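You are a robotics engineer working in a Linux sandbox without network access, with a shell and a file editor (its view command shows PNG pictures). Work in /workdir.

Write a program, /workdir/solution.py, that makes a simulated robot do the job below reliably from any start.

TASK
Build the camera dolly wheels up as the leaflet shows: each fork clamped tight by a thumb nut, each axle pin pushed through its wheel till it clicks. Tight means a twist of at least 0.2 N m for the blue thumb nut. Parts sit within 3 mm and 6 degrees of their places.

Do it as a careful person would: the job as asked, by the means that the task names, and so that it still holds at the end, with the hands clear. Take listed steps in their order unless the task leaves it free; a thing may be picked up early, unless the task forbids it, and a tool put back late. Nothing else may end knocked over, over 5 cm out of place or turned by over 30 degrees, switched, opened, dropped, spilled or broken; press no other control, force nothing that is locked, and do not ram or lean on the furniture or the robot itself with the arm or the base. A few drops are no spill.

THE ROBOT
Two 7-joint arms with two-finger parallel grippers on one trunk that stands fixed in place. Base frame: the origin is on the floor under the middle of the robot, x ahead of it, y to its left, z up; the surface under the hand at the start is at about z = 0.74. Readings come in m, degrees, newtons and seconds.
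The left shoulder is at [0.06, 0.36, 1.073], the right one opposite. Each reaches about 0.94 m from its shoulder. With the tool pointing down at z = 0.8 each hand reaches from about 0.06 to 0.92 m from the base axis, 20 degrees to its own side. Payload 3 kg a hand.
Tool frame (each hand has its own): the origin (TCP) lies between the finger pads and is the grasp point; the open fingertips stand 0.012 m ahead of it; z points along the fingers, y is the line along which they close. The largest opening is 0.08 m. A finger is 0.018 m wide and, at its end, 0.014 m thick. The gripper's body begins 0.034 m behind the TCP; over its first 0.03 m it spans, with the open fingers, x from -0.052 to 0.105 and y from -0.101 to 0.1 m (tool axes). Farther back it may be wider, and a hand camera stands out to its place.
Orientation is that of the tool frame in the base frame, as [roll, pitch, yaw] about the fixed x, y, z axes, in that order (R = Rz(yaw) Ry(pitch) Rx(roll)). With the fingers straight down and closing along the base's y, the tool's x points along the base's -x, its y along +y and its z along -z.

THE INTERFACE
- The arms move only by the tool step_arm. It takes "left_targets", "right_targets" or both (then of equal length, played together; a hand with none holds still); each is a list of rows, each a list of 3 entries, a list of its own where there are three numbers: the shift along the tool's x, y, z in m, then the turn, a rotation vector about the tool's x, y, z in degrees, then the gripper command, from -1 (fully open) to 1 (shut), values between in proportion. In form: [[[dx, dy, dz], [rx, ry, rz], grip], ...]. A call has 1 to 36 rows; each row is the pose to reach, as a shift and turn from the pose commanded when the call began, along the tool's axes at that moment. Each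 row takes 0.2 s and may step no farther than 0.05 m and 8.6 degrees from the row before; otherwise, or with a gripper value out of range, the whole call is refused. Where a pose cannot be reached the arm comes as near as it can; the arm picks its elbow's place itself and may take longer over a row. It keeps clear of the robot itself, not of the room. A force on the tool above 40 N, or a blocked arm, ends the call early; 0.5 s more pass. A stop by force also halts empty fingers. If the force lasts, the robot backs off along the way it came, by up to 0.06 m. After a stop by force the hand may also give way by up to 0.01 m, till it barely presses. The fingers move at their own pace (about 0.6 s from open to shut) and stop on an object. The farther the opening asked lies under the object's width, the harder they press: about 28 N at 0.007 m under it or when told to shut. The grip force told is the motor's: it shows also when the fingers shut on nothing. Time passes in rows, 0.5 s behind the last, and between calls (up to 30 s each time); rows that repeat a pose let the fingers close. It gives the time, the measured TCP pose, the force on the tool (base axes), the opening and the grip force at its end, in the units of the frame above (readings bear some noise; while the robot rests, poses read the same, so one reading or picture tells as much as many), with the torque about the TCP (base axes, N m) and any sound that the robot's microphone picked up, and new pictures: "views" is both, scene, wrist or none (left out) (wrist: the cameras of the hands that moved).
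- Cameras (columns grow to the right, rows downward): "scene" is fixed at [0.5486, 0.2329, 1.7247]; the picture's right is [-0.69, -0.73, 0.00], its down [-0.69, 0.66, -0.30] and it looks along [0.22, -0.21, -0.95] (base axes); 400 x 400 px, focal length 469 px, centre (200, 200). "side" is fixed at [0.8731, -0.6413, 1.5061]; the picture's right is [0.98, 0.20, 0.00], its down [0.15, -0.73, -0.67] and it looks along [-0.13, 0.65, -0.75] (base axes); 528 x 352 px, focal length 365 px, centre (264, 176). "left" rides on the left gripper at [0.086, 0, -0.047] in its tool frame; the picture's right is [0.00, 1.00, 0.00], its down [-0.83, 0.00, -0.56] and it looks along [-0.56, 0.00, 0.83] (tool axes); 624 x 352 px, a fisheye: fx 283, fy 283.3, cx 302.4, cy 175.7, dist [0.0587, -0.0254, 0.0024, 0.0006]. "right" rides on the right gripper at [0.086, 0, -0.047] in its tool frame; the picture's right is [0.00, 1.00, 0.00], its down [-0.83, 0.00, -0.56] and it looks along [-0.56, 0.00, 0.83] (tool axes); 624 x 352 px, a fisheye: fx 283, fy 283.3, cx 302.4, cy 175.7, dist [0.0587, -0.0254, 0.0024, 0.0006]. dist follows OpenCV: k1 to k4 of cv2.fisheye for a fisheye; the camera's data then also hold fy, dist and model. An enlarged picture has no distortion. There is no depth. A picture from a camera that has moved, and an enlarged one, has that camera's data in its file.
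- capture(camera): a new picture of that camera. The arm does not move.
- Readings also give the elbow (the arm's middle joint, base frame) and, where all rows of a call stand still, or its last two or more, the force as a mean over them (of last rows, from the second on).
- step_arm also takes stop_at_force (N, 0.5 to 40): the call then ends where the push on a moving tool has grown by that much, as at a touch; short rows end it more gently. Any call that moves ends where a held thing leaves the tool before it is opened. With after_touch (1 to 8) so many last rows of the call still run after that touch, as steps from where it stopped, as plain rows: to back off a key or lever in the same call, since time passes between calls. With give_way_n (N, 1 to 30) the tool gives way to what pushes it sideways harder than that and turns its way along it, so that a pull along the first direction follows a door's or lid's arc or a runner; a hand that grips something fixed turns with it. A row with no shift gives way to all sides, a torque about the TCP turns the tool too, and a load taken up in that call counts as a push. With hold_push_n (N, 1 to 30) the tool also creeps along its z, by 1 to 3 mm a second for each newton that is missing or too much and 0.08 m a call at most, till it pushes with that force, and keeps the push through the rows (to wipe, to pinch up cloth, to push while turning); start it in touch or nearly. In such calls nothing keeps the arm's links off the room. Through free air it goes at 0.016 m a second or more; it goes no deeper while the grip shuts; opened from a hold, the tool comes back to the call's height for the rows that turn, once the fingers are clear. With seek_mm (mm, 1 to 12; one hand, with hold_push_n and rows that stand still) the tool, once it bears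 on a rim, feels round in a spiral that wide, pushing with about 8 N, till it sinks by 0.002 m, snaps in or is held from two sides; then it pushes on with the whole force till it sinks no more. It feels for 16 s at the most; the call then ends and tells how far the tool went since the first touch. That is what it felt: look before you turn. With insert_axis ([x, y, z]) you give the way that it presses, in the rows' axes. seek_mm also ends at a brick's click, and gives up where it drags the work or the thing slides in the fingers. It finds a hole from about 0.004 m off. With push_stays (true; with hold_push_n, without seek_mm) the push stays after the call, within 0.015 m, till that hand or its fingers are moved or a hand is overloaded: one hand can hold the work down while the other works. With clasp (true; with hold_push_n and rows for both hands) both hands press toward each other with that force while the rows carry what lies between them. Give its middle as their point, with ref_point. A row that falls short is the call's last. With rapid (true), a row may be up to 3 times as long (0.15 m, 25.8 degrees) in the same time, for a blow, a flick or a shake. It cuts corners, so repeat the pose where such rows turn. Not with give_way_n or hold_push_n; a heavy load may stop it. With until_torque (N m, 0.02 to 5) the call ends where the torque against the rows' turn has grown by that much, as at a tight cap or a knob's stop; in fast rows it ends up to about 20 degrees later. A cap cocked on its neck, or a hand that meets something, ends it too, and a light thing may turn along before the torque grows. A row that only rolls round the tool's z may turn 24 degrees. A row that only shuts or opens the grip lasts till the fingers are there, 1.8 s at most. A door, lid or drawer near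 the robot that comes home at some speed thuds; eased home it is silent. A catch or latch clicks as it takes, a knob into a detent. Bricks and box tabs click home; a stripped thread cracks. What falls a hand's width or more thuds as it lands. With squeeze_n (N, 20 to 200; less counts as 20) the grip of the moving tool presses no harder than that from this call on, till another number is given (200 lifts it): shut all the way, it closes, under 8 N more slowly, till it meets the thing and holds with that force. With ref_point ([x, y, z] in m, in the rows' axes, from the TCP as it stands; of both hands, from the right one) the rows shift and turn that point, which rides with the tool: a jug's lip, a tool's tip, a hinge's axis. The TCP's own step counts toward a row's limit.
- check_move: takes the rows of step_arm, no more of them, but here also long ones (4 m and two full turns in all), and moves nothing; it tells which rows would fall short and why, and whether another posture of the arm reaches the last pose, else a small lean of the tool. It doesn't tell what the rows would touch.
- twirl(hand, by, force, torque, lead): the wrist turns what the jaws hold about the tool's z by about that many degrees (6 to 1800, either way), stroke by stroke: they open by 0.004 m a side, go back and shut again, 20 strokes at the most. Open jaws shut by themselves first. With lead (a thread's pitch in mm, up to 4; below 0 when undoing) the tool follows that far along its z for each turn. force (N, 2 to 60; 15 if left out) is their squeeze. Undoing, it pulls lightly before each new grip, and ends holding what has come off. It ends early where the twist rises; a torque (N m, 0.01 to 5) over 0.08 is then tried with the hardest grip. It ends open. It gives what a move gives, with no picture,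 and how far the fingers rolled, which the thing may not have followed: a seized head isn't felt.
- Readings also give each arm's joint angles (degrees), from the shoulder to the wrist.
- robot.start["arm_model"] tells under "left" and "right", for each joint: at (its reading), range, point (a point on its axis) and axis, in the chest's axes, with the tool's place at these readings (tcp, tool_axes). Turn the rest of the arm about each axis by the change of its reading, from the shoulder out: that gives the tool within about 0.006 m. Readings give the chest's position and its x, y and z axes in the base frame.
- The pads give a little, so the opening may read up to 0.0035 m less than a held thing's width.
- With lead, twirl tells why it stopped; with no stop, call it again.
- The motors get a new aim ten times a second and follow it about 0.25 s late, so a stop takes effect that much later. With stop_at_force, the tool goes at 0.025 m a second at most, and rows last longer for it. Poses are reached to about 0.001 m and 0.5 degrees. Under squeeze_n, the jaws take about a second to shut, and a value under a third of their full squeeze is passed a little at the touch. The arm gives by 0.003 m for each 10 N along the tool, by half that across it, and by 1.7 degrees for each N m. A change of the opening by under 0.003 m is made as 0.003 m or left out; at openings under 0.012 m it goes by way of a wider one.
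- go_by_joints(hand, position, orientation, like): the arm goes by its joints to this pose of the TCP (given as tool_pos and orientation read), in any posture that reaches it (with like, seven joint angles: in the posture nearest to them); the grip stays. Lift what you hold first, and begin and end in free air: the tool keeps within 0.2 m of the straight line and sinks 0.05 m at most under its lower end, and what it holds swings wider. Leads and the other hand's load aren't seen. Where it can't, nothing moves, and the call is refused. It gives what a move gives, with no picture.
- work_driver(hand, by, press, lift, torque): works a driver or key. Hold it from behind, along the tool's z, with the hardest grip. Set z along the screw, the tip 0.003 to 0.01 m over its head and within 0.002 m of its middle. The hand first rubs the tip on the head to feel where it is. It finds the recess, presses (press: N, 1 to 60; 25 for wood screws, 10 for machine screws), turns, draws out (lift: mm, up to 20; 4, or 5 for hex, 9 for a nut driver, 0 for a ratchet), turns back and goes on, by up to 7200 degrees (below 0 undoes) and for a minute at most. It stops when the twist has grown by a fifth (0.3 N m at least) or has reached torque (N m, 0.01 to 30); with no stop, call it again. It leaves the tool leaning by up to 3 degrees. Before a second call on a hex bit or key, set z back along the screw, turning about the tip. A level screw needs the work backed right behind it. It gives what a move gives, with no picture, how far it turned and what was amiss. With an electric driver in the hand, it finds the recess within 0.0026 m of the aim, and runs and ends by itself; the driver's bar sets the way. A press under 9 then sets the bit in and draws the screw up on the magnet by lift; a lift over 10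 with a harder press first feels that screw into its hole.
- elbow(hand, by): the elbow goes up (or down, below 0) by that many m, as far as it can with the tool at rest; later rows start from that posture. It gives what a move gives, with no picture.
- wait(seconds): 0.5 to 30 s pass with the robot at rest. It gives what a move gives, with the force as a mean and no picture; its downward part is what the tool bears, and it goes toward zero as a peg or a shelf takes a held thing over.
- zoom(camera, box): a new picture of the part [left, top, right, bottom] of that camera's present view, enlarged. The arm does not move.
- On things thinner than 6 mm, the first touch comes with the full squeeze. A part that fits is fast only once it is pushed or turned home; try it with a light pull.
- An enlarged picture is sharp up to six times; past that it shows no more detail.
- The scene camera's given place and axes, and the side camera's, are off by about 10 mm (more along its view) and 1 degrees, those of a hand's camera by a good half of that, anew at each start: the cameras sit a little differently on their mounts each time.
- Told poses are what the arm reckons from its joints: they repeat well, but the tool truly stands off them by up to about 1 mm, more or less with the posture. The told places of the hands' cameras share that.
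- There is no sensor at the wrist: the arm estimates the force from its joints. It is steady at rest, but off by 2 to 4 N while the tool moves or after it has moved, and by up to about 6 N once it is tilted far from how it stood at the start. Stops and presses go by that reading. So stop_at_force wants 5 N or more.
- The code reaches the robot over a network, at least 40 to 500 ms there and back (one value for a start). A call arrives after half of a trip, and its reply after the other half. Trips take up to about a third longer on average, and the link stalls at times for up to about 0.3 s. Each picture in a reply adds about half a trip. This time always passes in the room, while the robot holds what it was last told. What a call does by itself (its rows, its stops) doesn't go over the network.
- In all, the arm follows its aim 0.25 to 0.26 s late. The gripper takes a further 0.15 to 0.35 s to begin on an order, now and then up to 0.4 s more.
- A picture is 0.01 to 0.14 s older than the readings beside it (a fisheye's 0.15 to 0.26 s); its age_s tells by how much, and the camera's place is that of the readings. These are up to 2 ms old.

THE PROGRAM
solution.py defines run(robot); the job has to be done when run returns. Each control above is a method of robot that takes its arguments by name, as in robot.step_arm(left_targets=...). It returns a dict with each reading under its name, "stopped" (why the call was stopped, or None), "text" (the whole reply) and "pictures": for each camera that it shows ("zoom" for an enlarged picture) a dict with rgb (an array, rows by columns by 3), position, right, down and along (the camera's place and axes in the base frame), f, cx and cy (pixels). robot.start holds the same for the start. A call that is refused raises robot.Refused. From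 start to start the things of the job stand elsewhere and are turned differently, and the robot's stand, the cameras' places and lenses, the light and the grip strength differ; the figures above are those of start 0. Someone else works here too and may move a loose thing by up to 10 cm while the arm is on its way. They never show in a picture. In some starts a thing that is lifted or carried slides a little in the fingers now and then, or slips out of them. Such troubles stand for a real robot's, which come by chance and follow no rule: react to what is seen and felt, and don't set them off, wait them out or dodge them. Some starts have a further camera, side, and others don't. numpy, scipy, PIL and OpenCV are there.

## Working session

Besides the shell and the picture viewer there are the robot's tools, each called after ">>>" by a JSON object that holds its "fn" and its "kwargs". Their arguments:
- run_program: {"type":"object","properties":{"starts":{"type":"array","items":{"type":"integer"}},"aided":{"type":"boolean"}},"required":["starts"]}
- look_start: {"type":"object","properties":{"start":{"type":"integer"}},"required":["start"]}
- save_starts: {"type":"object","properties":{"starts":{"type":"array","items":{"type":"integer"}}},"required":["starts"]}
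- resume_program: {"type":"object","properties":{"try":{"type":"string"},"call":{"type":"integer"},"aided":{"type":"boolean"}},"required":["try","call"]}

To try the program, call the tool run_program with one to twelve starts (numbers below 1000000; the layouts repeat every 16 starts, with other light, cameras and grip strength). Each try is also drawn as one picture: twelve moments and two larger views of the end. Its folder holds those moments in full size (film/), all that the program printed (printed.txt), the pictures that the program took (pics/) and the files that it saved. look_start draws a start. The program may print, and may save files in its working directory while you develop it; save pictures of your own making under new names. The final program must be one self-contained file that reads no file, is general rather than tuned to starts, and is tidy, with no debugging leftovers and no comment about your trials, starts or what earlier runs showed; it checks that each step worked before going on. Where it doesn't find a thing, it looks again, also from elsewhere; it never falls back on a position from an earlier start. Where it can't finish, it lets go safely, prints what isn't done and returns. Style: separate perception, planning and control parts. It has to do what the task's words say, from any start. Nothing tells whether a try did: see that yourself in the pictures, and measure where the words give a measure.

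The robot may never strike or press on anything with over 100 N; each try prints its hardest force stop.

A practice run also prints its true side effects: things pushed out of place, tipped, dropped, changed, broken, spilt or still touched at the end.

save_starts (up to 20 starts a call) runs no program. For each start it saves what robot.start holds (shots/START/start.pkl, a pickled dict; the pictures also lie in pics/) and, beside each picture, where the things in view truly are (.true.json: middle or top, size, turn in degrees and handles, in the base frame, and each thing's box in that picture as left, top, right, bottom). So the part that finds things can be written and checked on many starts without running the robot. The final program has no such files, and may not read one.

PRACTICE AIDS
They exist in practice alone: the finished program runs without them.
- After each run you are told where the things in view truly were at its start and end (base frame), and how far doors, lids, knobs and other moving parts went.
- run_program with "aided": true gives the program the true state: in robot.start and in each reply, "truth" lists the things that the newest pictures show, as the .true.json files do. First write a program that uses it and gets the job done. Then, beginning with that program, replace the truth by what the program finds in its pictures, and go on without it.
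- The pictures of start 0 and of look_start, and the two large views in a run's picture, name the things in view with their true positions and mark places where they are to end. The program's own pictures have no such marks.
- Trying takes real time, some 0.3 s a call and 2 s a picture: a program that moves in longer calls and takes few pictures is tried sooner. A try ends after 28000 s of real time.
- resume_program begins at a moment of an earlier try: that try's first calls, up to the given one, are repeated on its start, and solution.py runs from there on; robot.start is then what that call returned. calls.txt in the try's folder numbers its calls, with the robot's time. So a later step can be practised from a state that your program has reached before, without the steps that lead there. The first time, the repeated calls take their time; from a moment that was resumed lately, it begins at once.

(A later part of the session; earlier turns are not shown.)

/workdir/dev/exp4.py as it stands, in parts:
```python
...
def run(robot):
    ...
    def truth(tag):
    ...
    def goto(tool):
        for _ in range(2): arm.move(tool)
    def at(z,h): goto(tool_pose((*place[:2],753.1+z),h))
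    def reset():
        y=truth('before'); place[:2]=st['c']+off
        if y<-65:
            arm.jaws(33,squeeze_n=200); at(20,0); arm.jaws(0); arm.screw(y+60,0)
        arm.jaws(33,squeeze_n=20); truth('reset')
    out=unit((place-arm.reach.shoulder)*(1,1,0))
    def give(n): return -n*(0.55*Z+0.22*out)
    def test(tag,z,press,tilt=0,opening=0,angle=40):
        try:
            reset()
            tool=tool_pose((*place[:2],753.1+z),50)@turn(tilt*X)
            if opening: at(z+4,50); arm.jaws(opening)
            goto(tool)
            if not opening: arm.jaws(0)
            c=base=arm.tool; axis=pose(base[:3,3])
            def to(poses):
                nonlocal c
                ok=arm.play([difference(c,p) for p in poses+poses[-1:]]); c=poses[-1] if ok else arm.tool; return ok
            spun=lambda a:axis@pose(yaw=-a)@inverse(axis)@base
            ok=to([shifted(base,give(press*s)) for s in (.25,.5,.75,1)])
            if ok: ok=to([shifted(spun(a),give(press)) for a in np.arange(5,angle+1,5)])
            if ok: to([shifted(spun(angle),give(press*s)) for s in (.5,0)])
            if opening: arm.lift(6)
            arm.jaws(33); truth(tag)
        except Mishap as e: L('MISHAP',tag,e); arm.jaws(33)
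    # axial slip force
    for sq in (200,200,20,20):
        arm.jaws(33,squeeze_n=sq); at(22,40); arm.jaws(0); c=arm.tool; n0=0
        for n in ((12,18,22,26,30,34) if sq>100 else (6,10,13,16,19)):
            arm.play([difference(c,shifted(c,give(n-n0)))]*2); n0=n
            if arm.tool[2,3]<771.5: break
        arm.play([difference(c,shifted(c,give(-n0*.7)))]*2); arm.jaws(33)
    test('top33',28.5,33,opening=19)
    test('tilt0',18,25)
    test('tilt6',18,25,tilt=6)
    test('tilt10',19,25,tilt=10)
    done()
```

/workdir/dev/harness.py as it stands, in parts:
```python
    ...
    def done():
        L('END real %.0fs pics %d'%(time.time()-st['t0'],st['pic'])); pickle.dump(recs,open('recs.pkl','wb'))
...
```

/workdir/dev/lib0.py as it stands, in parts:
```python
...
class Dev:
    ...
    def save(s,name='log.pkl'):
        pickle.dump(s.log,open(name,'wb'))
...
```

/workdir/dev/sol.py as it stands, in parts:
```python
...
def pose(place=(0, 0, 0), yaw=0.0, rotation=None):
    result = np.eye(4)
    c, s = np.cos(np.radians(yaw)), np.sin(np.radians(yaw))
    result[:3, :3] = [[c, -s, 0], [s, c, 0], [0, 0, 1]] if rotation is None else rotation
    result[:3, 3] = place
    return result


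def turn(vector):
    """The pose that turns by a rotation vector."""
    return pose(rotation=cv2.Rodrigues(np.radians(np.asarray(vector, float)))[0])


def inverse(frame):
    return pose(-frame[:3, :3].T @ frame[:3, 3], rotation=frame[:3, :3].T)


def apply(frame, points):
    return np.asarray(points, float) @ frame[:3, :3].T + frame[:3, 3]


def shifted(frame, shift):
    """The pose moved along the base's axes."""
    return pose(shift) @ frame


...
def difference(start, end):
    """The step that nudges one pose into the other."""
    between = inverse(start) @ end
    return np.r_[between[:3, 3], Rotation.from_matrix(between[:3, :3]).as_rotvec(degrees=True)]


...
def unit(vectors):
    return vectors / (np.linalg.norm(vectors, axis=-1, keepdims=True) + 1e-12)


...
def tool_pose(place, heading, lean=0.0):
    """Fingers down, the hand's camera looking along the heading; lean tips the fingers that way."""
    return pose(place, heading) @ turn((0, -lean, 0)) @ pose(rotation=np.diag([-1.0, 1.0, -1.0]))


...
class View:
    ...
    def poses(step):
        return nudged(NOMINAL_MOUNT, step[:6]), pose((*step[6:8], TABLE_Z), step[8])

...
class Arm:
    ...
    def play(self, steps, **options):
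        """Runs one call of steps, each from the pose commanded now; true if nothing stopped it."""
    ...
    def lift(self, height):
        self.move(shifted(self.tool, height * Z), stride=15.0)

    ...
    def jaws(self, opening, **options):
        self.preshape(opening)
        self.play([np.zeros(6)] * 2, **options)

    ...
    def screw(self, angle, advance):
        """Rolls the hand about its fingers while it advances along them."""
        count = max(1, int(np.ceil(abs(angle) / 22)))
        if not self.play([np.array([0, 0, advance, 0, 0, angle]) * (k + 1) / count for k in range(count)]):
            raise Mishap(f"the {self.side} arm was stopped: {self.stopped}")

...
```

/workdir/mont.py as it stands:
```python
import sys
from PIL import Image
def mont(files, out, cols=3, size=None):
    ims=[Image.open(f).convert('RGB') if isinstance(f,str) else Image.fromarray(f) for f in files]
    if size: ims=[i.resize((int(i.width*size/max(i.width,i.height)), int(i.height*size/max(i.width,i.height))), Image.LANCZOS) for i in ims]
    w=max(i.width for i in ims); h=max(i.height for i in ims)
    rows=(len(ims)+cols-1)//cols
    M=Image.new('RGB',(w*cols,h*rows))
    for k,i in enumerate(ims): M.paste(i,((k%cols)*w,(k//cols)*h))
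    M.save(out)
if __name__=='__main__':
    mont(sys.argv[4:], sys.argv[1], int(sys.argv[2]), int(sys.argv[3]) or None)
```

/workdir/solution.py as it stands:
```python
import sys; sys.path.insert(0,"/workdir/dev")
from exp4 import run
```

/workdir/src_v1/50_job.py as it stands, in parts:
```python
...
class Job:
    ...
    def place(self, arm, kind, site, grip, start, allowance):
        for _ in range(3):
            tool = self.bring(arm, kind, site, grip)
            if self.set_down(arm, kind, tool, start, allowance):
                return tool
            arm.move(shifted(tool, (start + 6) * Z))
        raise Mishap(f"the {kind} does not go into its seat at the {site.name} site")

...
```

```bash
cd /workdir; cat runs/023_start35/log.txt | cut -c1-250 | grep -v ' l [0-9]* .*w3[23]'
```

```text
   0.0 #164 [{'name': 'blue thumb nut', 'centre': [0.627, 0.03, 0.761], 'size': [0.026, 0.026, 0.016], 'yaw': -80.0, 'tilt': 0, 'foot_top_z': [0.753, 0.769]}]
   0.0 #164 TRUTH first [0.627, 0.03, 0.761] -80.0 deck [-95.0] hd 46.2
 398.1 #165     l 2 squeeze_n=200 [627.7  29.2 774.1] hd46/0 F [-1.2 -0.3 -1.5] Tz -0.03 w31.9/0 j7 75.9  
 399.3 #166     l 2  [627.1  29.7 775.2] hd40/0 F [ 0.9  0.3 -0.9] Tz -0.06 w31.9/0 j7 70.8  
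 400.5 #167     l 2  [627.1  29.7 775.2] hd40/0 F [ 0.8  0.3 -0.8] Tz -0.06 w31.9/0 j7 70.9  
 402.1 #168     l 2  [627.   29.8 775.5] hd40/0 F [-0.7  0.8 -0.3] Tz -0.07 w24.3/42 j7 70.9  
 403.3 #169     l 2  [626.9  29.9 775.5] hd40/0 F [2.5 0.3 9. ] Tz -0.11 w24.3/42 j7 70.9  
 404.5 #170     l 2  [626.9  29.8 775.5] hd40/0 F [-0.7  2.  16.4] Tz -0.03 w24.3/42 j7 71.0  
 405.7 #171     l 2  [626.9  29.9 775.5] hd40/0 F [ 1.7  0.2 17.8] Tz -0.11 w24.3/42 j7 70.7  
 406.9 #172     l 2  [626.9  29.9 775.5] hd40/0 F [ 1.8  0.2 23.5] Tz -0.13 w24.3/42 j7 70.7  
 408.1 #173     l 2  [626.9  29.9 775.5] hd40/1 F [ 1.2  0.2 26.5] Tz -0.11 w24.3/42 j7 70.6  
 409.3 #174     l 2  [626.8  29.9 775.4] hd40/1 F [ 2.3 -0.6 30.3] Tz -0.01 w24.3/42 j7 70.7  
 410.5 #175     l 2  [626.9  29.9 775.5] hd40/0 F [1.5 1.1 8.3] Tz -0.06 w24.3/42 j7 70.6  
 417.6 #180     l 2  [626.9  29.8 775. ] hd40/0 F [ 2.  -0.3 -2.7] Tz -0.2 w24.7/42 j7 70.8  
 418.7 #181     l 2  [626.9  29.8 775. ] hd40/0 F [0.2 0.5 8.7] Tz -0.07 w24.7/42 j7 70.8  
 419.9 #182     l 2  [626.9  29.8 774.9] hd40/1 F [ 3.7 -0.2 14.1] Tz -0.03 w24.7/42 j7 70.9  
 421.1 #183     l 2  [626.8  29.8 774.8] hd40/1 F [ 3.8 -0.7 17.2] Tz -0.05 w24.7/42 j7 70.9  
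 422.4 #184     l 2  [626.8  29.8 774.4] hd40/1 F [ 3.   0.2 19.8] Tz -0.04 w24.7/42 j7 71.0  
 423.5 #185     l 2  [626.7  29.9 772.4] hd40/1 F [ 4.  -1.1 20.4] Tz -0.06 w24.7/42 j7 70.9  
 424.8 #186     l 2  [626.6  29.7 770.9] hd40/1 F [ 5.4 -3.2 21.8] Tz 0.02 w24.7/42 j7 70.9  
 425.9 #187     l 2  [626.6  29.7 770.8] hd40/1 F [ 3.  -2.3 -0.7] Tz 0.01 w24.7/42 j7 70.8  
 432.9 #192     l 2  [627.4  30.3 774.6] hd40/0 F [-1.6  0.9 -2. ] Tz -0.1 w25.1/21 j7 70.3  
 434.2 #193     l 2  [627.4  30.3 774.6] hd40/0 F [-2.1  0.9  3.9] Tz -0.04 w25.1/20 j7 70.3  
 435.4 #194     l 2  [627.4  30.3 774.6] hd40/0 F [-0.1 -0.3  5.8] Tz -0.04 w25.1/20 j7 70.4  
 436.6 #195     l 2  [627.3  30.3 774.1] hd40/0 F [-0.3  1.   9.2] Tz -0.04 w25.1/20 j7 70.5  
 437.8 #196     l 2  [627.2  30.2 773.3] hd40/0 F [ 1.4 -0.3 10.5] Tz 0.12 w25.1/21 j7 70.5  
 439.0 #197     l 2  [627.   30.2 772.7] hd40/1 F [ 2.7 -2.2 11.5] Tz 0.16 w25.1/20 j7 70.5  
 440.2 #198     l 2  [627.1  30.2 772.6] hd40/0 F [-0.5 -2.2  2.6] Tz 0.08 w25.1/20 j7 70.4  
 448.0 #203     l 2  [626.9  29.8 775.1] hd40/0 F [-4.7  0.9 -0.1] Tz -0.16 w25.1/20 j7 70.9  
 449.3 #204     l 2  [626.9  29.8 775.1] hd40/0 F [-4.4  0.4  4.5] Tz -0.14 w25.1/20 j7 71.0  
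 450.4 #205     l 2  [626.9  29.8 775. ] hd40/0 F [-3.1 -0.5  7.4] Tz -0.16 w25.1/20 j7 71.0  
 451.7 #206     l 2  [626.8  29.8 774.6] hd40/0 F [-0.4  0.2  9.3] Tz -0.14 w25.1/20 j7 71.1  
 452.9 #207     l 2  [626.7  29.7 773.4] hd40/0 F [-0.6  0.8 11. ] Tz 0.11 w25.1/21 j7 71.1  
 454.1 #208     l 2  [626.7  29.5 772.6] hd40/1 F [ 1.1 -0.6 11.6] Tz 0.02 w25.1/21 j7 71.1  
 455.3 #209     l 2  [626.7  29.5 772.5] hd40/0 F [-2.5  0.2  3.2] Tz 0.05 w25.1/21 j7 71.0  
 456.7 #210 TRUTH before [0.627, 0.03, 0.761] -80.0 deck [-95.0] hd 40.1
 463.2 #214     l 2  [627.5  29.7 772.9] hd-0/0 F [-1.4  1.7 -1.1] Tz -0.03 w24.7/42 j7 35.6  
 464.2 #215     l 1  [627.5  29.8 773. ] hd20/0 F [-0.5  2.5  1. ] Tz -0.2 w24.7/42 j7 52.8  
 465.8 #216 TRUTH reset [0.627, 0.03, 0.761] -60.0 deck [-95.0] hd 19.9
 471.3 #219     l 2  [627.1  30.  786. ] hd50/0 F [-0.6 -1.3 -1.4] Tz -0.09 w20.5/0 j7 79.4  
 472.5 #220     l 2  [627.3  28.8 781.8] hd50/0 F [-1.4 -1.8 -0.8] Tz -0.05 w20.5/0 j7 79.0  
 473.6 #221     l 2  [627.8  30.  781.8] hd50/0 F [ 0.1 -1.9  1.2] Tz -0.09 w20.5/0 j7 78.5  
 475.4 #222     l 5  [627.3  30.3 781.5] hd50/1 F [ 5.4 -2.8 29.5] Tz -0.09 w20.1/0 j7 78.5  
 478.1 #223     l 9  [624.   29.9 781.5] hd10/1 F [-5.5  0.  30.7] Tz -0.04 w18.2/2 j7 44.1  
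 479.4 #224     l 3  [626.9  29.9 781.9] hd10/0 F [-2.8  0.5  1.8] Tz 0.08 w17.9/0 j7 43.9  
 480.6 #225     l 2  [627.   29.7 786.7] hd10/0 F [ 0.8  0.  -1.9] Tz -0.13 w17.9/0 j7 43.7  
 482.2 #226 TRUTH top33 [0.627, 0.03, 0.761] -70.0 deck [-95.0] hd 9.8
 482.2 #226 TRUTH before [0.627, 0.03, 0.761] -70.0 deck [-95.0] hd 9.8
 488.6 #230     l 2  [627.3  29.5 773.2] hd0/0 F [-0.7  0.2  0.2] Tz -0.12 w24.3/43 j7 36.0  
 489.6 #231     l 1  [627.3  29.6 773.2] hd10/0 F [-0.2 -0.4  0.7] Tz -0.19 w24.3/43 j7 44.8  
 490.9 #232 TRUTH reset [0.627, 0.03, 0.761] -60.0 deck [-95.0] hd 10.4
 496.6 #235     l 2  [627.1  29.7 770.9] hd50/0 F [-0.4 -1.1 -2.3] Tz -0.1 w25.1/20 j7 78.5  
 498.4 #236     l 5  [627.2  29.9 769.7] hd50/1 F [ 3.3 -2.6 17.1] Tz -0.12 w25.1/20 j7 78.4  
 501.0 #237     l 9  [624.4  29.  765.9] hd10/0 F [ 2.7 -6.4 10.8] Tz 0.29 w25.5/21 j7 45.9  
 502.4 #238     l 3  [626.5  30.2 768.1] hd10/0 F [-2.   1.4 -2.5] Tz -0.04 w25.5/22 j7 45.0  
 504.0 #239 TRUTH tilt0 [0.629, 0.031, 0.761] -77.0 deck [-96.0] hd 9.9
 504.0 #239 TRUTH before [0.629, 0.031, 0.761] -77.0 deck [-96.0] hd 9.9
 510.4 #243     l 2  [629.8  30.5 772.8] hd-0/0 F [-1.8  2.7  1.8] Tz 0.03 w24.7/42 j7 36.3  
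 511.5 #244     l 1  [629.8  30.7 772.8] hd17/0 F [-1.   2.4 -0.2] Tz -0.14 w24.7/42 j7 51.0  
 513.1 #245 TRUTH reset [0.629, 0.031, 0.761] -60.0 deck [-96.0] hd 17.2
 519.3 #248     l 2  [629.3  31.6 770.7] hd50/6 F [-0.7 -1.2  0. ] Tz -0.05 w25.5/20 j7 77.1  
 521.2 #249     l 5  [629.1  31.1 768.7] hd50/6 F [ 3.8 -3.4 16.6] Tz -0.06 w25.5/21 j7 77.3  
 523.8 #250     l 9  [624.7  29.9 768.3] hd10/6 F [-5.8 -4.4 20.1] Tz 0.46 w25.5/21 j7 42.1  
 525.2 #251     l 3  [627.6  30.9 768.4] hd10/5 F [-5.9  0.6 -0.6] Tz -0.1 w25.5/21 j7 41.2  
 527.0 #252 TRUTH tilt6 [0.631, 0.035, 0.761] -76.0 deck [-97.0] hd 9.8
 527.0 #252 TRUTH before [0.631, 0.035, 0.761] -76.0 deck [-97.0] hd 9.8
 533.3 #256     l 2  [631.2  34.9 773.3] hd0/0 F [-3.4 -0.1 -0.1] Tz -0.19 w24.7/42 j7 36.3  
 534.3 #257     l 1  [631.2  34.7 773.4] hd16/0 F [ 0.2 -1.1  1.4] Tz -0.09 w24.7/42 j7 49.8  
 535.9 #258 TRUTH reset [0.632, 0.035, 0.761] -60.0 deck [-97.0] hd 16.0
 541.6 #261     l 2  [630.5  34.6 772.1] hd50/10 F [ 1.   0.9 -1.3] Tz 0.02 w25.8/21 j7 76.0  
 543.4 #262     l 5  [630.7  34.5 770.2] hd50/10 F [ 4.8 -2.5 17.5] Tz -0.04 w25.8/21 j7 76.1  
 546.0 #263     l 9  [622.3  34.  769.8] hd11/9 F [-17.8  -2.2  25.4] Tz 0.54 w25.5/19 j7 40.0  
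 547.4 #264     l 3  [627.2  35.  770.2] hd10/10 F [-5.7  2.9 -0.5] Tz -0.08 w25.5/18 j7 38.6  
 549.2 #265 TRUTH tilt10 [0.637, 0.039, 0.761] -76.0 deck [-98.0] hd 10.2
 549.2 #265 END real 386s pics 0
```

```bash
cd /workdir && python -c "
from PIL import Image
im=Image.open('start0/pics/000_left.png'); print(im.size)
a=im.crop((130,190,260,352)).resize((650,810),Image.LANCZOS); b=im.crop((345,190,475,352)).resize((650,810),Image.LANCZOS)
o=Image.new('RGB',(1300,810)); o.paste(a,(0,0)); o.paste(b,(650,0)); o.save('/tmp/f.png')"; ls runs/017_start32/ov | head -5; grep -n "look\|held_pose" runs/017_start32/log.txt | head
```

```text
(624, 352)
001.jpg
001.png
002.jpg
002.png
003.jpg
94: 142.5 #53 held_pose p23 fork 0.78 [-0.   0.1  0.   0.6 -0.  -0. ] at [758.3 -86.3 770.4] -111.7 
117: 169.8 #70 held_pose p26 fork 0.70 [ 0.3  0.1 -0.3  0.3  0.4 -0.1] at [731.9  32.6 770. ] 68.3 
142: 206.6 #89 held_pose p29 fork 0.81 [ 0.  -0.2 -0.5 -0.2  0.  -0. ] at [ 802.9 -104.1  770.5] -112.0 
179: 264.1 #116 held_pose p34 fork 0.76 [-0.2  0.3 -0.5 -0.8 -0.6 -0.2] at [757.5  10.8 768.7] 99.2 
200: 286.4 #131 held_pose p37 nut 0.84 [ 2.1 -0.4 -0.7  0.2 -1.3 -0. ] at [620.7 -10.3 777.1] 9.5 col1
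320: 526.7 #232 held_pose p44 nut 0.82 [ 2.6 -0.4 -1.4  0.2 -1.5 -0. ] at [735.    5.8 776.1] 6.8 col1
392: 670.5 #294 held_pose p48 nut 0.83 [ 2.1 -0.2 -1.  -0.  -0.1  0. ] at [ 598.7 -108.5  776.6] -172.2 col1
483: 847.9 #372 held_pose p53 nut 0.78 [ 3.5 -0.2 -2.2  0.1 -1.4 -0. ] at [716.1 -89.8 775.1] -170.5 col1
556: 988.8 #435 held_pose p57 wheel 0.95 [ 0.2 -0.1 -1.4 -0.   0.1 -0.1] at [ 641.5 -159.3  820.2] 98.2 col1
578:1010.9 #450 held_pose p60 wheel 0.86 [-0.  -0.4 -1.7  0.   0.2  0.1] at [ 760.8 -140.2  820. ] 98.6 col1
```

View /tmp/f.png

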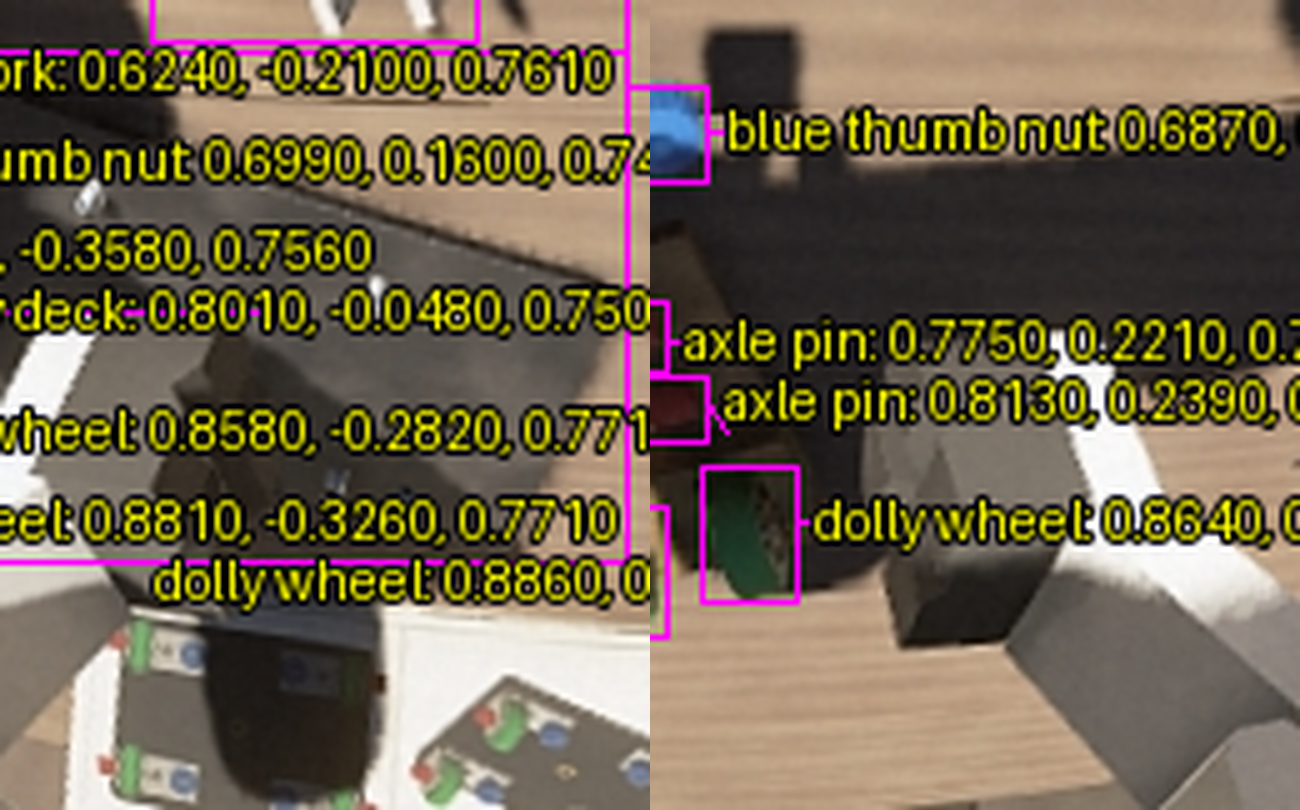

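```bash
cd /workdir && python mont.py /tmp/f.png 3 520 runs/017_start35/ov/0{30,31,35,36,37,38}.png; ls runs/018_start32 runs/018_start32/pics runs/019_start32/pics 2>/dev/null | head -30
```

```text
runs/018_start32:
calls.txt
film
film.png
log.txt
ov
pics
printed.txt
solution.py
states

runs/018_start32/pics:
168_zoom.json
168_zoom.png
171_left.json
171_left.png
176_left.json
176_left.png
178_left.json
178_left.png
183_left.json
183_left.png
189_left.json
189_left.png
194_left.json
194_left.png
200_left.json
200_left.png
205_left.json
205_left.png
```

View /tmp/f.png

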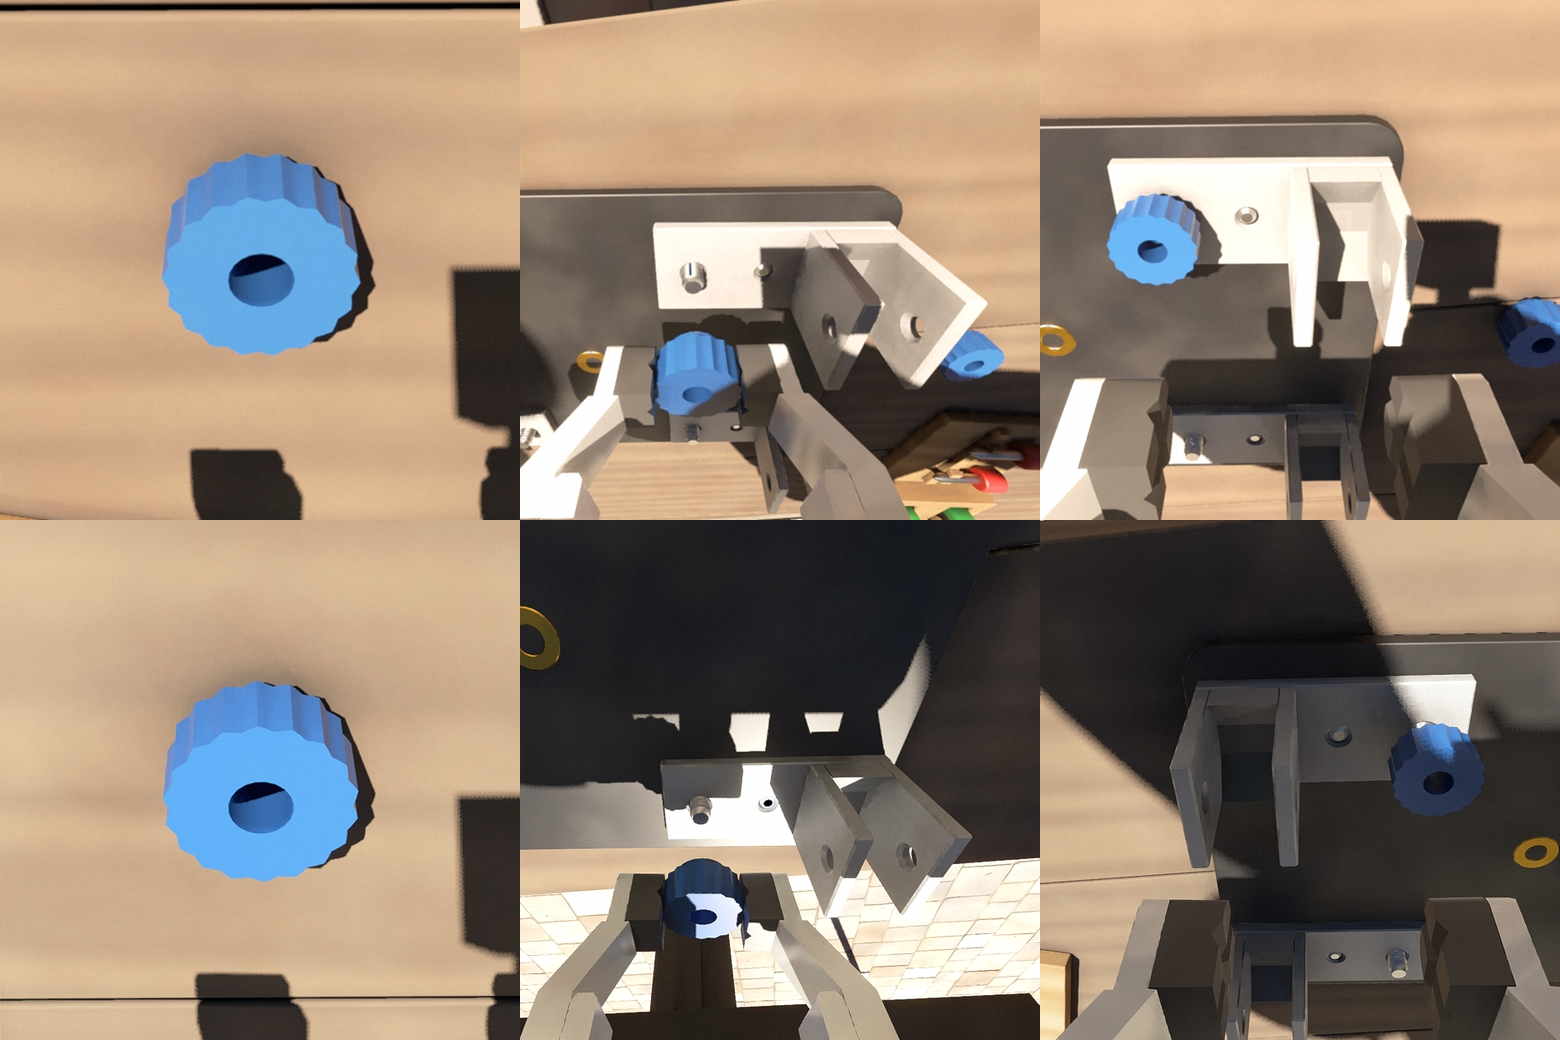

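```bash
cd /workdir && python - <<'EOF'
s=open('dev/exp4.py').read()
a=s.index('    def reset():')
s=s[:a]+'''    def reset():
        y=truth('before'); place[:2]=st['c']+off
        if y<-65:
            arm.jaws(33,squeeze_n=200); at(21,-100); arm.jaws(0); arm.screw(y+62,0)
        arm.jaws(33,squeeze_n=20); truth('reset')
    out=unit((place-arm.reach.shoulder)*(1,1,0))
    def give(n): return -n*(0.62*Z+0.2*out)
    def test(tag,z,press,tilt=0,opening=0,angle=75,lean=0,slide=0):
        try:
            reset()
            tool=tool_pose((*place[:2],753.1+z),-60)@turn(tilt*X)@turn(lean*Y)
            tool=shifted(tool,-(z-14)*np.r_[tool[:2,2],0])
            if opening: at(z+4,-60); arm.jaws(opening)
            goto(tool)
            if not opening: arm.jaws(0)
            c=base=arm.tool; axis=pose(apply(base,(z-14)*Z))
            def to(poses):
                nonlocal c
                ok=arm.play([difference(c,p) for p in poses+poses[-1:]]); c=poses[-1] if ok else arm.tool; return ok
            spun=lambda a:shifted(axis@pose(yaw=-a)@inverse(axis)@base,-slide*Z)
            ok=to([shifted(spun(0),give(press*s)) for s in (.25,.5,.75,1)])
            for a0 in range(0,angle,25):
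                if ok: ok=to([shifted(spun(a),give(press)) for a in np.arange(a0+4,a0+26,4.2)])
            if ok: to([shifted(spun(angle),give(press*s)) for s in (.5,0)])
            if opening: arm.lift(6)
            arm.jaws(33); truth(tag)
        except Mishap as e: L('MISHAP',tag,e); arm.jaws(33)
    test('plain',21,0)
    test('row1 p16',23.5,16,slide=1)
    test('row1 p24',23.5,24,slide=1)
    test('row2 p16',17.5,16,slide=1)
    test('tilt6 z18 p24',18,24,tilt=6,slide=2.5)
    test('tilt6 z24 p24',24,24,tilt=6,slide=2.5)
    test('top33',28.5,33,opening=15)
    done()
'''
open('dev/exp5.py','w').write(s)
EOF
echo 'import sys; sys.path.insert(0,"/workdir/dev")
from exp5 import run' > solution.py
```

```text
(no output)
```

>>> {"fn": "resume_program", "kwargs": {"try": "021_start35", "call": 165, "aided": true}}

```text
start 35: the program ran to its end; ended at 588 s after 129 calls; force stops 1, the hardest at 43 N; side effects: none; picture: runs/024_start35/film.png
truly, at the start (base frame, m): dolly deck middle [0.787, -0.02, 0.75], turned -76.0 degrees; wheel fork middle [0.604, 0.033, 0.761], turned 88.0 degrees; dolly wheel middle [0.919, 0.227, 0.771], turned 168.0 degrees; wheel fork middle [0.618, 0.162, 0.761], turned 98.0 degrees; dolly wheel middle [0.908, 0.178, 0.771], turned 168.0 degrees; wheel fork middle [0.615, -0.099, 0.761], turned -80.0 degrees; dolly wheel middle [0.857, -0.303, 0.771], turned 159.0 degrees; wheel fork middle [0.632, -0.208, 0.761], turned -88.0 degrees; dolly wheel middle [0.839, -0.35, 0.771], turned 159.0 degrees; blue thumb nut middle [0.721, 0.287, 0.748], turned -72.0 degrees; axle pin middle [0.807, 0.231, 0.756], turned -164.0 degrees; blue thumb nut middle [0.697, 0.16, 0.748], turned -85.0 degrees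; axle pin middle [0.848, 0.221, 0.756], turned -164.0 degrees; blue thumb nut middle [0.635, -0.362, 0.748], turned -98.0 degrees; axle pin middle [0.744, -0.291, 0.756], turned -172.0 degrees; blue thumb nut middle [0.605, -0.289, 0.748], turned -120.0 degrees
truly, at the end (base frame, m): dolly deck middle [0.673, -0.028, 0.75], turned -92.0 degrees; wheel fork middle [0.616, 0.052, 0.769], turned -92.0 degrees; dolly wheel middle [0.919, 0.227, 0.771], turned 168.0 degrees; wheel fork middle [0.736, 0.047, 0.769], turned 88.0 degrees; dolly wheel middle [0.908, 0.178, 0.771], turned 168.0 degrees; wheel fork middle [0.61, -0.104, 0.769], turned -92.0 degrees; dolly wheel middle [0.857, -0.303, 0.771], turned 159.0 degrees; wheel fork middle [0.73, -0.108, 0.769], turned -93.0 degrees; dolly wheel middle [0.839, -0.35, 0.771], turned 159.0 degrees; blue thumb nut middle [0.615, 0.024, 0.761], turned -76.0 degrees; axle pin middle [0.807, 0.231, 0.756], turned -164.0 degrees; blue thumb nut middle [0.697, 0.16, 0.748], turned -85.0 degrees; axle pin middle [0.848, 0.221, 0.756], turned -164.0 degrees; blue thumb nut middle [0.635, -0.362, 0.748], turned -98.0 degrees; axle pin middle [0.744, -0.291, 0.756], turned -172.0 degrees; blue thumb nut middle [0.605, -0.289, 0.748], turned -120.0 degrees
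```

```bash
cd /workdir; cat runs/024_start35/log.txt | cut -c1-250 | grep -v ' l [0-9]* .*w3[23]' | grep -v before
```

```text
   0.0 #164 [{'name': 'blue thumb nut', 'centre': [0.627, 0.03, 0.761], 'size': [0.026, 0.026, 0.016], 'yaw': -80.0, 'tilt': 0, 'foot_top_z': [0.753, 0.769]}]
   0.0 #164 TRUTH first [0.627, 0.03, 0.761] -80.0 deck [-95.0] hd 46.2
 398.5 #165     l 2 squeeze_n=200 [627.7  29.3 774. ] hd46/0 F [-1.2 -0.2 -1.4] Tz -0.03 w31.9/0 j7 75.9  
 403.2 #166     l 19  [627.1  30.1 774.1] hd-100/0 F [-1.9 -1.7  0. ] Tz -0.11 w31.9/0 j7 -50.6  
 404.4 #167     l 2  [627.3  29.2 774.4] hd-100/0 F [-1.5 -1.7 -0.9] Tz -0.08 w31.9/0 j7 -50.4  
 406.0 #168     l 2  [627.1  29.2 774.3] hd-100/0 F [-1.  -2.6 -0.7] Tz -0.04 w24.3/42 j7 -50.4  
 407.0 #169     l 1  [627.3  29.2 774.3] hd-82/0 F [-0.8 -0.2  0.6] Tz -0.16 w24.3/42 j7 -34.7  
 408.4 #170 TRUTH reset [0.627, 0.03, 0.761] -65.0 deck [-95.0] hd -82.0
 413.8 #173     l 2  [627.3  30.2 774. ] hd-60/0 F [-0.3 -0.1 -0.8] Tz -0.07 w25.1/20 j7 -15.2  
 415.6 #174     l 5  [627.2  30.2 774. ] hd-60/0 F [ 0.2 -0.6 -1.2] Tz -0.08 w25.1/20 j7 -15.0  
 417.8 #175     l 7  [627.3  30.2 774.1] hd-85/0 F [ 0.7 -2.3 -0.6] Tz -0.11 w25.1/18 j7 -37.3  
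 420.0 #176     l 7  [627.3  30.2 774. ] hd-110/0 F [ 2.4  1.1 -0.8] Tz 0.02 w25.1/19 j7 -59.4  
 422.2 #177     l 7  [627.2  30.2 774. ] hd-135/0 F [-0.9  1.   0.8] Tz 0.09 w25.1/19 j7 -82.3  
 423.6 #178     l 3  [627.2  30.2 774. ] hd-135/0 F [-1.6  1.9  1.3] Tz 0.05 w25.1/19 j7 -82.4  
 425.2 #179 TRUTH plain [0.627, 0.03, 0.761] -76.0 deck [-95.0] hd -135.1
 432.1 #183     l 2  [627.   29.2 773.9] hd-100/0 F [-1.5  2.5  2.1] Tz -0.08 w24.3/42 j7 -51.6  
 433.3 #184     l 1  [627.2  29.1 773.9] hd-86/0 F [ 0.5 -1.6  0.7] Tz -0.14 w24.3/42 j7 -39.0  
 434.9 #185 TRUTH reset [0.627, 0.03, 0.761] -62.0 deck [-95.0] hd -86.2
 440.2 #188     l 2  [627.3  29.5 777. ] hd-60/0 F [-1.  -0.1 -1.1] Tz -0.07 w25.1/19 j7 -15.1  
 442.0 #189     l 5  [627.1  29.4 775.6] hd-60/1 F [-0.3  0.9 16.9] Tz 0.01 w25.1/20 j7 -14.9  
 444.2 #190     l 7  [626.9  29.  775.5] hd-85/1 F [ 0.9 -1.6 16.2] Tz 0.01 w24.7/19 j7 -37.0  
 446.4 #191     l 7  [626.6  28.5 775.7] hd-109/0 F [-2.2  0.  17.2] Tz 0.1 w24.7/18 j7 -59.0  
 448.6 #192     l 7  [626.1  28.9 775.7] hd-135/0 F [ 0.6 -1.3 17.7] Tz -0.19 w24.7/18 j7 -82.0  
 450.0 #193     l 3  [626.2  28.9 775.7] hd-135/0 F [-1.2 -3.6 -0.2] Tz -0.19 w24.7/19 j7 -82.3  
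 451.4 #194 TRUTH row1 p16 [0.627, 0.03, 0.761] -78.0 deck [-95.0] hd -134.8
 458.3 #198     l 2  [627.2  29.8 773.9] hd-100/0 F [-1.1 -0.5  0.6] Tz -0.06 w24.7/42 j7 -51.1  
 459.3 #199     l 1  [627.2  29.8 774. ] hd-84/0 F [-0.6 -1.5 -0.6] Tz 0.05 w24.7/42 j7 -37.4  
 460.9 #200 TRUTH reset [0.627, 0.03, 0.761] -62.0 deck [-95.0] hd -84.2
 466.2 #203     l 2  [627.4  29.4 776.7] hd-60/0 F [-1.  -1.5 -0.8] Tz 0.02 w25.1/20 j7 -16.2  
 468.0 #204     l 5  [627.6  29.2 775.5] hd-60/1 F [ 0.9 -1.4 25.2] Tz 0.04 w25.1/20 j7 -15.1  
 470.2 #205     l 7  [627.4  28.6 775.4] hd-85/0 F [ 0.1 -0.5 27.3] Tz -0.04 w24.7/19 j7 -37.3  
 472.4 #206     l 7  [626.9  28.8 768.7] hd-110/0 F [ 4.1 -5.6 11.1] Tz 0.05 w25.1/21 j7 -59.6  
 474.6 #207     l 7  [627.2  29.9 765.7] hd-135/0 F [ 8.1 -3.7  8.6] Tz 0.11 w25.1/21 j7 -81.5  
 476.0 #208     l 3  [626.5  30.4 772.9] hd-135/1 F [-1.7  1.2 -2.9] Tz 0.06 w25.1/21 j7 -82.4  
 477.6 #209 TRUTH row1 p24 [0.625, 0.031, 0.761] -77.0 deck [-95.0] hd -134.9
 484.5 #213     l 2  [625.8  31.4 773.7] hd-100/0 F [ 0.4 -0.6 -0.5] Tz 0.06 w24.7/42 j7 -50.5  
 485.5 #214     l 1  [625.5  31.4 773.8] hd-85/0 F [-1.7 -0.6  1. ] Tz 0.07 w24.7/42 j7 -37.2  
 487.1 #215 TRUTH reset [0.625, 0.031, 0.761] -62.0 deck [-95.0] hd -84.8
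 492.6 #218     l 2  [625.5  30.7 770.8] hd-60/0 F [-0.5  1.   0.3] Tz -0.2 w25.5/20 j7 -14.9  
 494.4 #219     l 5  [625.6  30.6 769.6] hd-60/0 F [-1.6  0.7 17.8] Tz -0.11 w25.5/20 j7 -14.7  
 496.6 #220     l 7  [625.8  29.8 769.5] hd-85/1 F [ 1.3 -0.2 15.5] Tz 0.0 w25.1/19 j7 -36.1  
 498.8 #221     l 7  [626.3  32.3 765.8] hd-110/0 F [ 3.6  0.4 10.8] Tz -0.07 w25.1/19 j7 -59.0  
 501.0 #222     l 7  [624.2  29.  765.8] hd-135/0 F [ 2.8 -3.3  8.7] Tz 0.11 w25.1/20 j7 -81.4  
 502.4 #223     l 3  [624.8  29.9 766. ] hd-135/0 F [ 0.5 -3.5 -2.2] Tz -0.13 w25.1/20 j7 -81.9  
 503.8 #224 TRUTH row2 p16 [0.626, 0.032, 0.761] -80.0 deck [-96.0] hd -135.0
 510.7 #228     l 2  [626.5  31.8 774.1] hd-100/0 F [-3.3  0.2  0.7] Tz -0.19 w24.3/42 j7 -50.7  
 511.7 #229     l 1  [626.5  31.6 774.2] hd-82/0 F [ 2.3 -2.2 -1.1] Tz -0.14 w24.3/42 j7 -35.0  
 513.3 #230 TRUTH reset [0.626, 0.032, 0.761] -65.0 deck [-96.0] hd -81.9
 519.2 #233     l 2  [627.   31.8 771.6] hd-60/6 F [-0.9 -0.2  0.9] Tz -0.11 w25.8/20 j7 -20.7  
 521.0 #234     l 5  [626.6  31.8 768.2] hd-60/5 F [ 0.2 -1.6 27.2] Tz 0.07 w25.5/20 j7 -19.4  
 523.2 #235     l 7  [626.8  31.1 767.9] hd-85/6 F [-0.5 -2.6 28.6] Tz 0.03 w25.5/20 j7 -41.4  
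 525.4 #236     l 7  [628.1  36.7 767.2] hd-109/4 F [-1.4  8.7 26.4] Tz 0.36 w25.8/20 j7 -61.2  
 527.6 #237     l 7  [633.5  39.4 767.1] hd-134/4 F [11.6 12.8 23.6] Tz 0.35 w25.5/19 j7 -82.2  
 529.6 #238     l 3  [627.9  34.3 768.2] hd-135/6 F [-1.   4.6  0.7] Tz -0.4 w24.3/19 j7 -83.7  
 531.4 #239 TRUTH tilt6 z18 p24 [0.619, 0.026, 0.761] -73.0 deck [-93.0] hd -135.0
 538.3 #243     l 2  [618.8  26.  774. ] hd-100/0 F [-0.5 -0.8 -2.9] Tz 0.06 w24.3/42 j7 -50.0  
 539.3 #244     l 1  [619.  26. 774.] hd-89/0 F [ 0.4 -2.5 -1.6] Tz -0.15 w24.3/42 j7 -40.2  
 540.9 #245 TRUTH reset [0.619, 0.026, 0.761] -62.0 deck [-93.0] hd -89.2
 546.8 #248     l 2  [620.1  26.5 777.7] hd-60/6 F [ 0.3 -1.2 -0.5] Tz -0.04 w25.1/20 j7 -20.0  
 548.6 #249     l 5  [620.1  26.2 774.1] hd-60/6 F [-0.5 -1.6 24. ] Tz -0.01 w25.5/21 j7 -19.8  
 550.8 #250     l 7  [619.8  24.  774. ] hd-85/5 F [-0.5 -4.  23.6] Tz -0.1 w25.1/20 j7 -40.9  
 553.5 #251     l 7  [618.9  25.3 767.5] hd-110/5 F [ 0.  -5.3 12.8] Tz -0.06 w25.8/19 j7 -61.8  
 555.7 #252     l 7  [622.2  29.2 767.7] hd-134/5 F [ 8.   2.5 11.6] Tz 0.08 w25.5/18 j7 -81.3  
 557.1 #253     l 3  [618.5  26.5 771.9] hd-135/6 F [-2.4  3.7 -0.7] Tz 0.02 w25.5/18 j7 -82.3  
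 558.5 #254 TRUTH tilt6 z24 p24 [0.615, 0.024, 0.761] -73.0 deck [-92.0] hd -135.2
 565.5 #258     l 2  [615.   23.9 774.3] hd-100/0 F [-2.5 -0.2  0.6] Tz 0.01 w24.3/42 j7 -49.6  
 566.5 #259     l 1  [614.9  23.9 774.3] hd-89/0 F [-0.9 -0.7 -1. ] Tz -0.03 w24.3/42 j7 -39.6  
 567.9 #260 TRUTH reset [0.615, 0.024, 0.761] -62.0 deck [-92.0] hd -89.2
 574.5 #263     l 2  [614.5  23.2 785.2] hd-60/0 F [ 0.9 -0.8 -1. ] Tz -0.06 w14.4/0 j7 -14.2  
 575.7 #264     l 2  [615.4  23.6 781.7] hd-60/0 F [ 0.5 -0.9  0.1] Tz -0.2 w14.4/0 j7 -14.3  
 576.9 #265     l 2  [615.6  23.6 781.7] hd-60/0 F [ 0.6 -0.9  0.2] Tz -0.2 w14.4/0 j7 -14.3  
 578.7 #266     l 5  [615.4  23.6 781.6] hd-60/1 F [ 1.3  0.1 36.3] Tz -0.11 w14.4/0 j7 -13.9  
 580.9 #267     l 7  [614.5  20.8 781.7] hd-85/1 F [ 0.3 -2.2 36.8] Tz 0.04 w14.4/0 j7 -35.7  
 583.1 #268     l 7  [611.4  17.1 781.6] hd-110/1 F [-5.2 -7.7 38.7] Tz 0.09 w14.8/1 j7 -57.6  
 584.8 #269     l 7  [610.   16.9 781.9] hd-123/1 F [1.  1.9 3.9] Tz -0.18 w14.4/0 j7 -68.6 stopped in row 5 (left hand): the force on the tool passed its limit at 43 N (the readings are from after the stop); the commanded pose is now the measured on
 586.0 #270     l 2  [610.1  16.1 786.9] hd-123/1 F [-1.3 -1.6  0. ] Tz -0.17 w14.4/0 j7 -68.9  stops so far: 1, the hardest at 43 N
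 587.6 #271 TRUTH top33 [0.615, 0.024, 0.761] -76.0 deck [-92.0] hd -123.4
 587.6 #271 END real 466s pics 0
```

```bash
cd /workdir && for r in 017_start32 017_start35 017_start36 017_start45; do echo $r; for h in l r; do grep -o " $h [0-9]* .* w[0-9.]*/[0-9]*" runs/$r/log.txt | sed 's/.*\///' | sort -n | uniq -c | awk '$2>15{printf "%s:%s ",$2,$1}'; echo " ($h)"; done; grep twirl runs/$r/log.txt | sed 's/.*j7//' | cut -c1-220; done; grep TRIAL runs/020_start35/log.txt | cut -c12-90 | column -c 200; grep TRUTH runs/020_start35/log.txt runs/019_start32/log.txt| cut -c1-150
```

```text
017_start32
20:6 21:81 22:10  (l)
20:3 21:87 22:6  (r)
 -108.3  fingers rolled: 60.0 | strokes: 1
 -107.7  fingers rolled: 60.0 | strokes: 1
 -109.3  fingers rolled: 60.0 | strokes: 3
 -56.7 the twist at the wrist rose to the torque asked for fingers rolled: 1.0 | strokes: 2 | stopped: the twist at the wrist rose to the torque asked for
 -67.6 the twist at the wrist rose to the torque asked for fingers rolled: 2.0 | strokes: 2 | stopped: the twist at the wrist rose to the torque asked for
 28.5  fingers rolled: 60.0 | strokes: 1
 -30.0 the twist at the wrist rose to the torque asked for fingers rolled: 2.0 | strokes: 2 | stopped: the twist at the wrist rose to the torque asked for
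 -15.9 the twist at the wrist rose to the torque asked for fingers rolled: 2.0 | strokes: 2 | stopped: the twist at the wrist rose to the torque asked for
017_start35
31:3 32:14 33:18 34:1 41:2 42:54 43:2  (l)
31:2 32:25 33:12 34:1 41:1 42:68 43:2  (r)
 -58.8 the twist at the wrist rose to the torque asked for fingers rolled: 1.0 | strokes: 2 | stopped: the twist at the wrist rose to the torque asked for
 -31.6 the twist at the wrist rose to the torque asked for fingers rolled: 1.0 | strokes: 2 | stopped: the twist at the wrist rose to the torque asked for
 -17.5 the twist at the wrist rose to the torque asked for fingers rolled: 2.0 | strokes: 2 | stopped: the twist at the wrist rose to the torque asked for
 -62.9 the twist at the wrist rose to the torque asked for fingers rolled: 1.0 | strokes: 2 | stopped: the twist at the wrist rose to the torque asked for
017_start36
32:6 33:93 34:3  (l)
32:6 33:102 34:4  (r)
 -66.0 the twist at the wrist rose to the torque asked for fingers rolled: 2.0 | strokes: 2 | stopped: the twist at the wrist rose to the torque asked for
 -76.4 the twist at the wrist rose to the torque asked for fingers rolled: 2.0 | strokes: 2 | stopped: the twist at the wrist rose to the torque asked for
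 -6.8 the twist at the wrist rose to the torque asked for fingers rolled: 23.0 | strokes: 2 | stopped: the twist at the wrist rose to the torque asked for
 -22.9 the twist at the wrist rose to the torque asked for fingers rolled: 1.0 | strokes: 2 | stopped: the twist at the wrist rose to the torque asked for
017_start45
21:1 22:1 28:9 29:87 30:9  (l)
28:9 29:81 30:5  (r)
 -31.9 the twist at the wrist rose to the torque asked for fingers rolled: 2.0 | strokes: 2 | stopped: the twist at the wrist rose to the torque asked for
 -26.6 the twist at the wrist rose to the torque asked for fingers rolled: 1.0 | strokes: 2 | stopped: the twist at the wrist rose to the torque asked for
 -62.9 the twist at the wrist rose to the torque asked for fingers rolled: 1.0 | strokes: 2 | stopped: the twist at the wrist rose to the torque asked for
 -66.8 the twist at the wrist rose to the torque asked for fingers rolled: 2.0 | strokes: 2 | stopped: the twist at the wrist rose to the torque asked for
runs/020_start35/log.txt: 370.7 #155 TRUTH sq20 [([0.627, 0.03, 0.761], -33.0)] deck [-95.0] fork [85.0] hd -226.1
runs/020_start35/log.txt: 381.8 #159 TRUTH sq20 [([0.627, 0.03, 0.761], -79.0)] deck [-95.0] fork [-94.0] hd -224.8
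runs/020_start35/log.txt: 392.8 #163 TRUTH sq20 [([0.627, 0.03, 0.761], -80.0)] deck [-95.0] fork [-94.0] hd -224.7
runs/020_start35/log.txt: 403.7 #167 TRUTH sq20 [([0.627, 0.03, 0.761], -80.0)] deck [-95.0] fork [-94.0] hd -225.5
runs/020_start35/log.txt: 484.8 #220 TRUTH scan20 [([0.627, 0.03, 0.761], -80.0)] deck [-95.0] fork [-94.0] hd -5.3
runs/020_start35/log.txt: 495.4 #225 TRUTH sq30 [([0.629, 0.03, 0.761], -83.0)] deck [-96.0] fork [-95.0] hd -221.4
runs/020_start35/log.txt: 506.1 #229 TRUTH sq30 [([0.628, 0.03, 0.761], -84.0)] deck [-96.0] fork [-95.0] hd -224.4
runs/020_start35/log.txt: 517.7 #234 TRUTH full [([0.628, 0.03, 0.761], -92.0)] deck [-96.0] fork [-96.0] hd -224.2
runs/020_start35/log.txt: 527.8 #238 TRUTH full [([0.628, 0.03, 0.761], -93.0)] deck [-96.0] fork [-96.0] hd -225.1
runs/020_start35/log.txt: 538.3 #242 TRUTH full [([0.629, 0.03, 0.761], -94.0)] deck [-96.0] fork [-95.0] hd -225.4
runs/020_start35/log.txt: 624.3 #299 TRUTH scanfull [([0.629, 0.03, 0.761], -94.0)] deck [-96.0] fork [-95.0] hd -4.6
runs/020_start35/log.txt: 661.8 #323 TRUTH deep [([0.629, 0.032, 0.761], -95.0)] deck [-96.0] fork [-92.0] hd -4.8
runs/019_start32/log.txt: 377.3 #172 TRUTH down [([0.606, -0.014, 0.761], -49.0)] [-79.0] hd 46.6
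runs/019_start32/log.txt: 410.4 #192 TRUTH seat [([0.606, -0.014, 0.761], -73.0)] [-79.0] hd -3.8
runs/019_start32/log.txt: 417.3 #196 TRUTH seat [([0.606, -0.014, 0.761], -95.0)] [-79.0] hd -2.0
runs/019_start32/log.txt: 423.2 #200 TRUTH seat [([0.606, -0.014, 0.761], -100.0)] [-79.0] hd 14.2
runs/019_start32/log.txt: 428.3 #204 TRUTH seat [([0.606, -0.014, 0.761], -105.0)] [-79.0] hd 17.0
runs/019_start32/log.txt: 478.2 #236 TRUTH z21 [([0.606, -0.014, 0.761], -110.0)] [-79.0] hd 6.9
runs/019_start32/log.txt: 525.5 #268 TRUTH z15 [([0.607, -0.012, 0.761], -111.0)] [-80.0] hd 9.5bash: column: command not found
```

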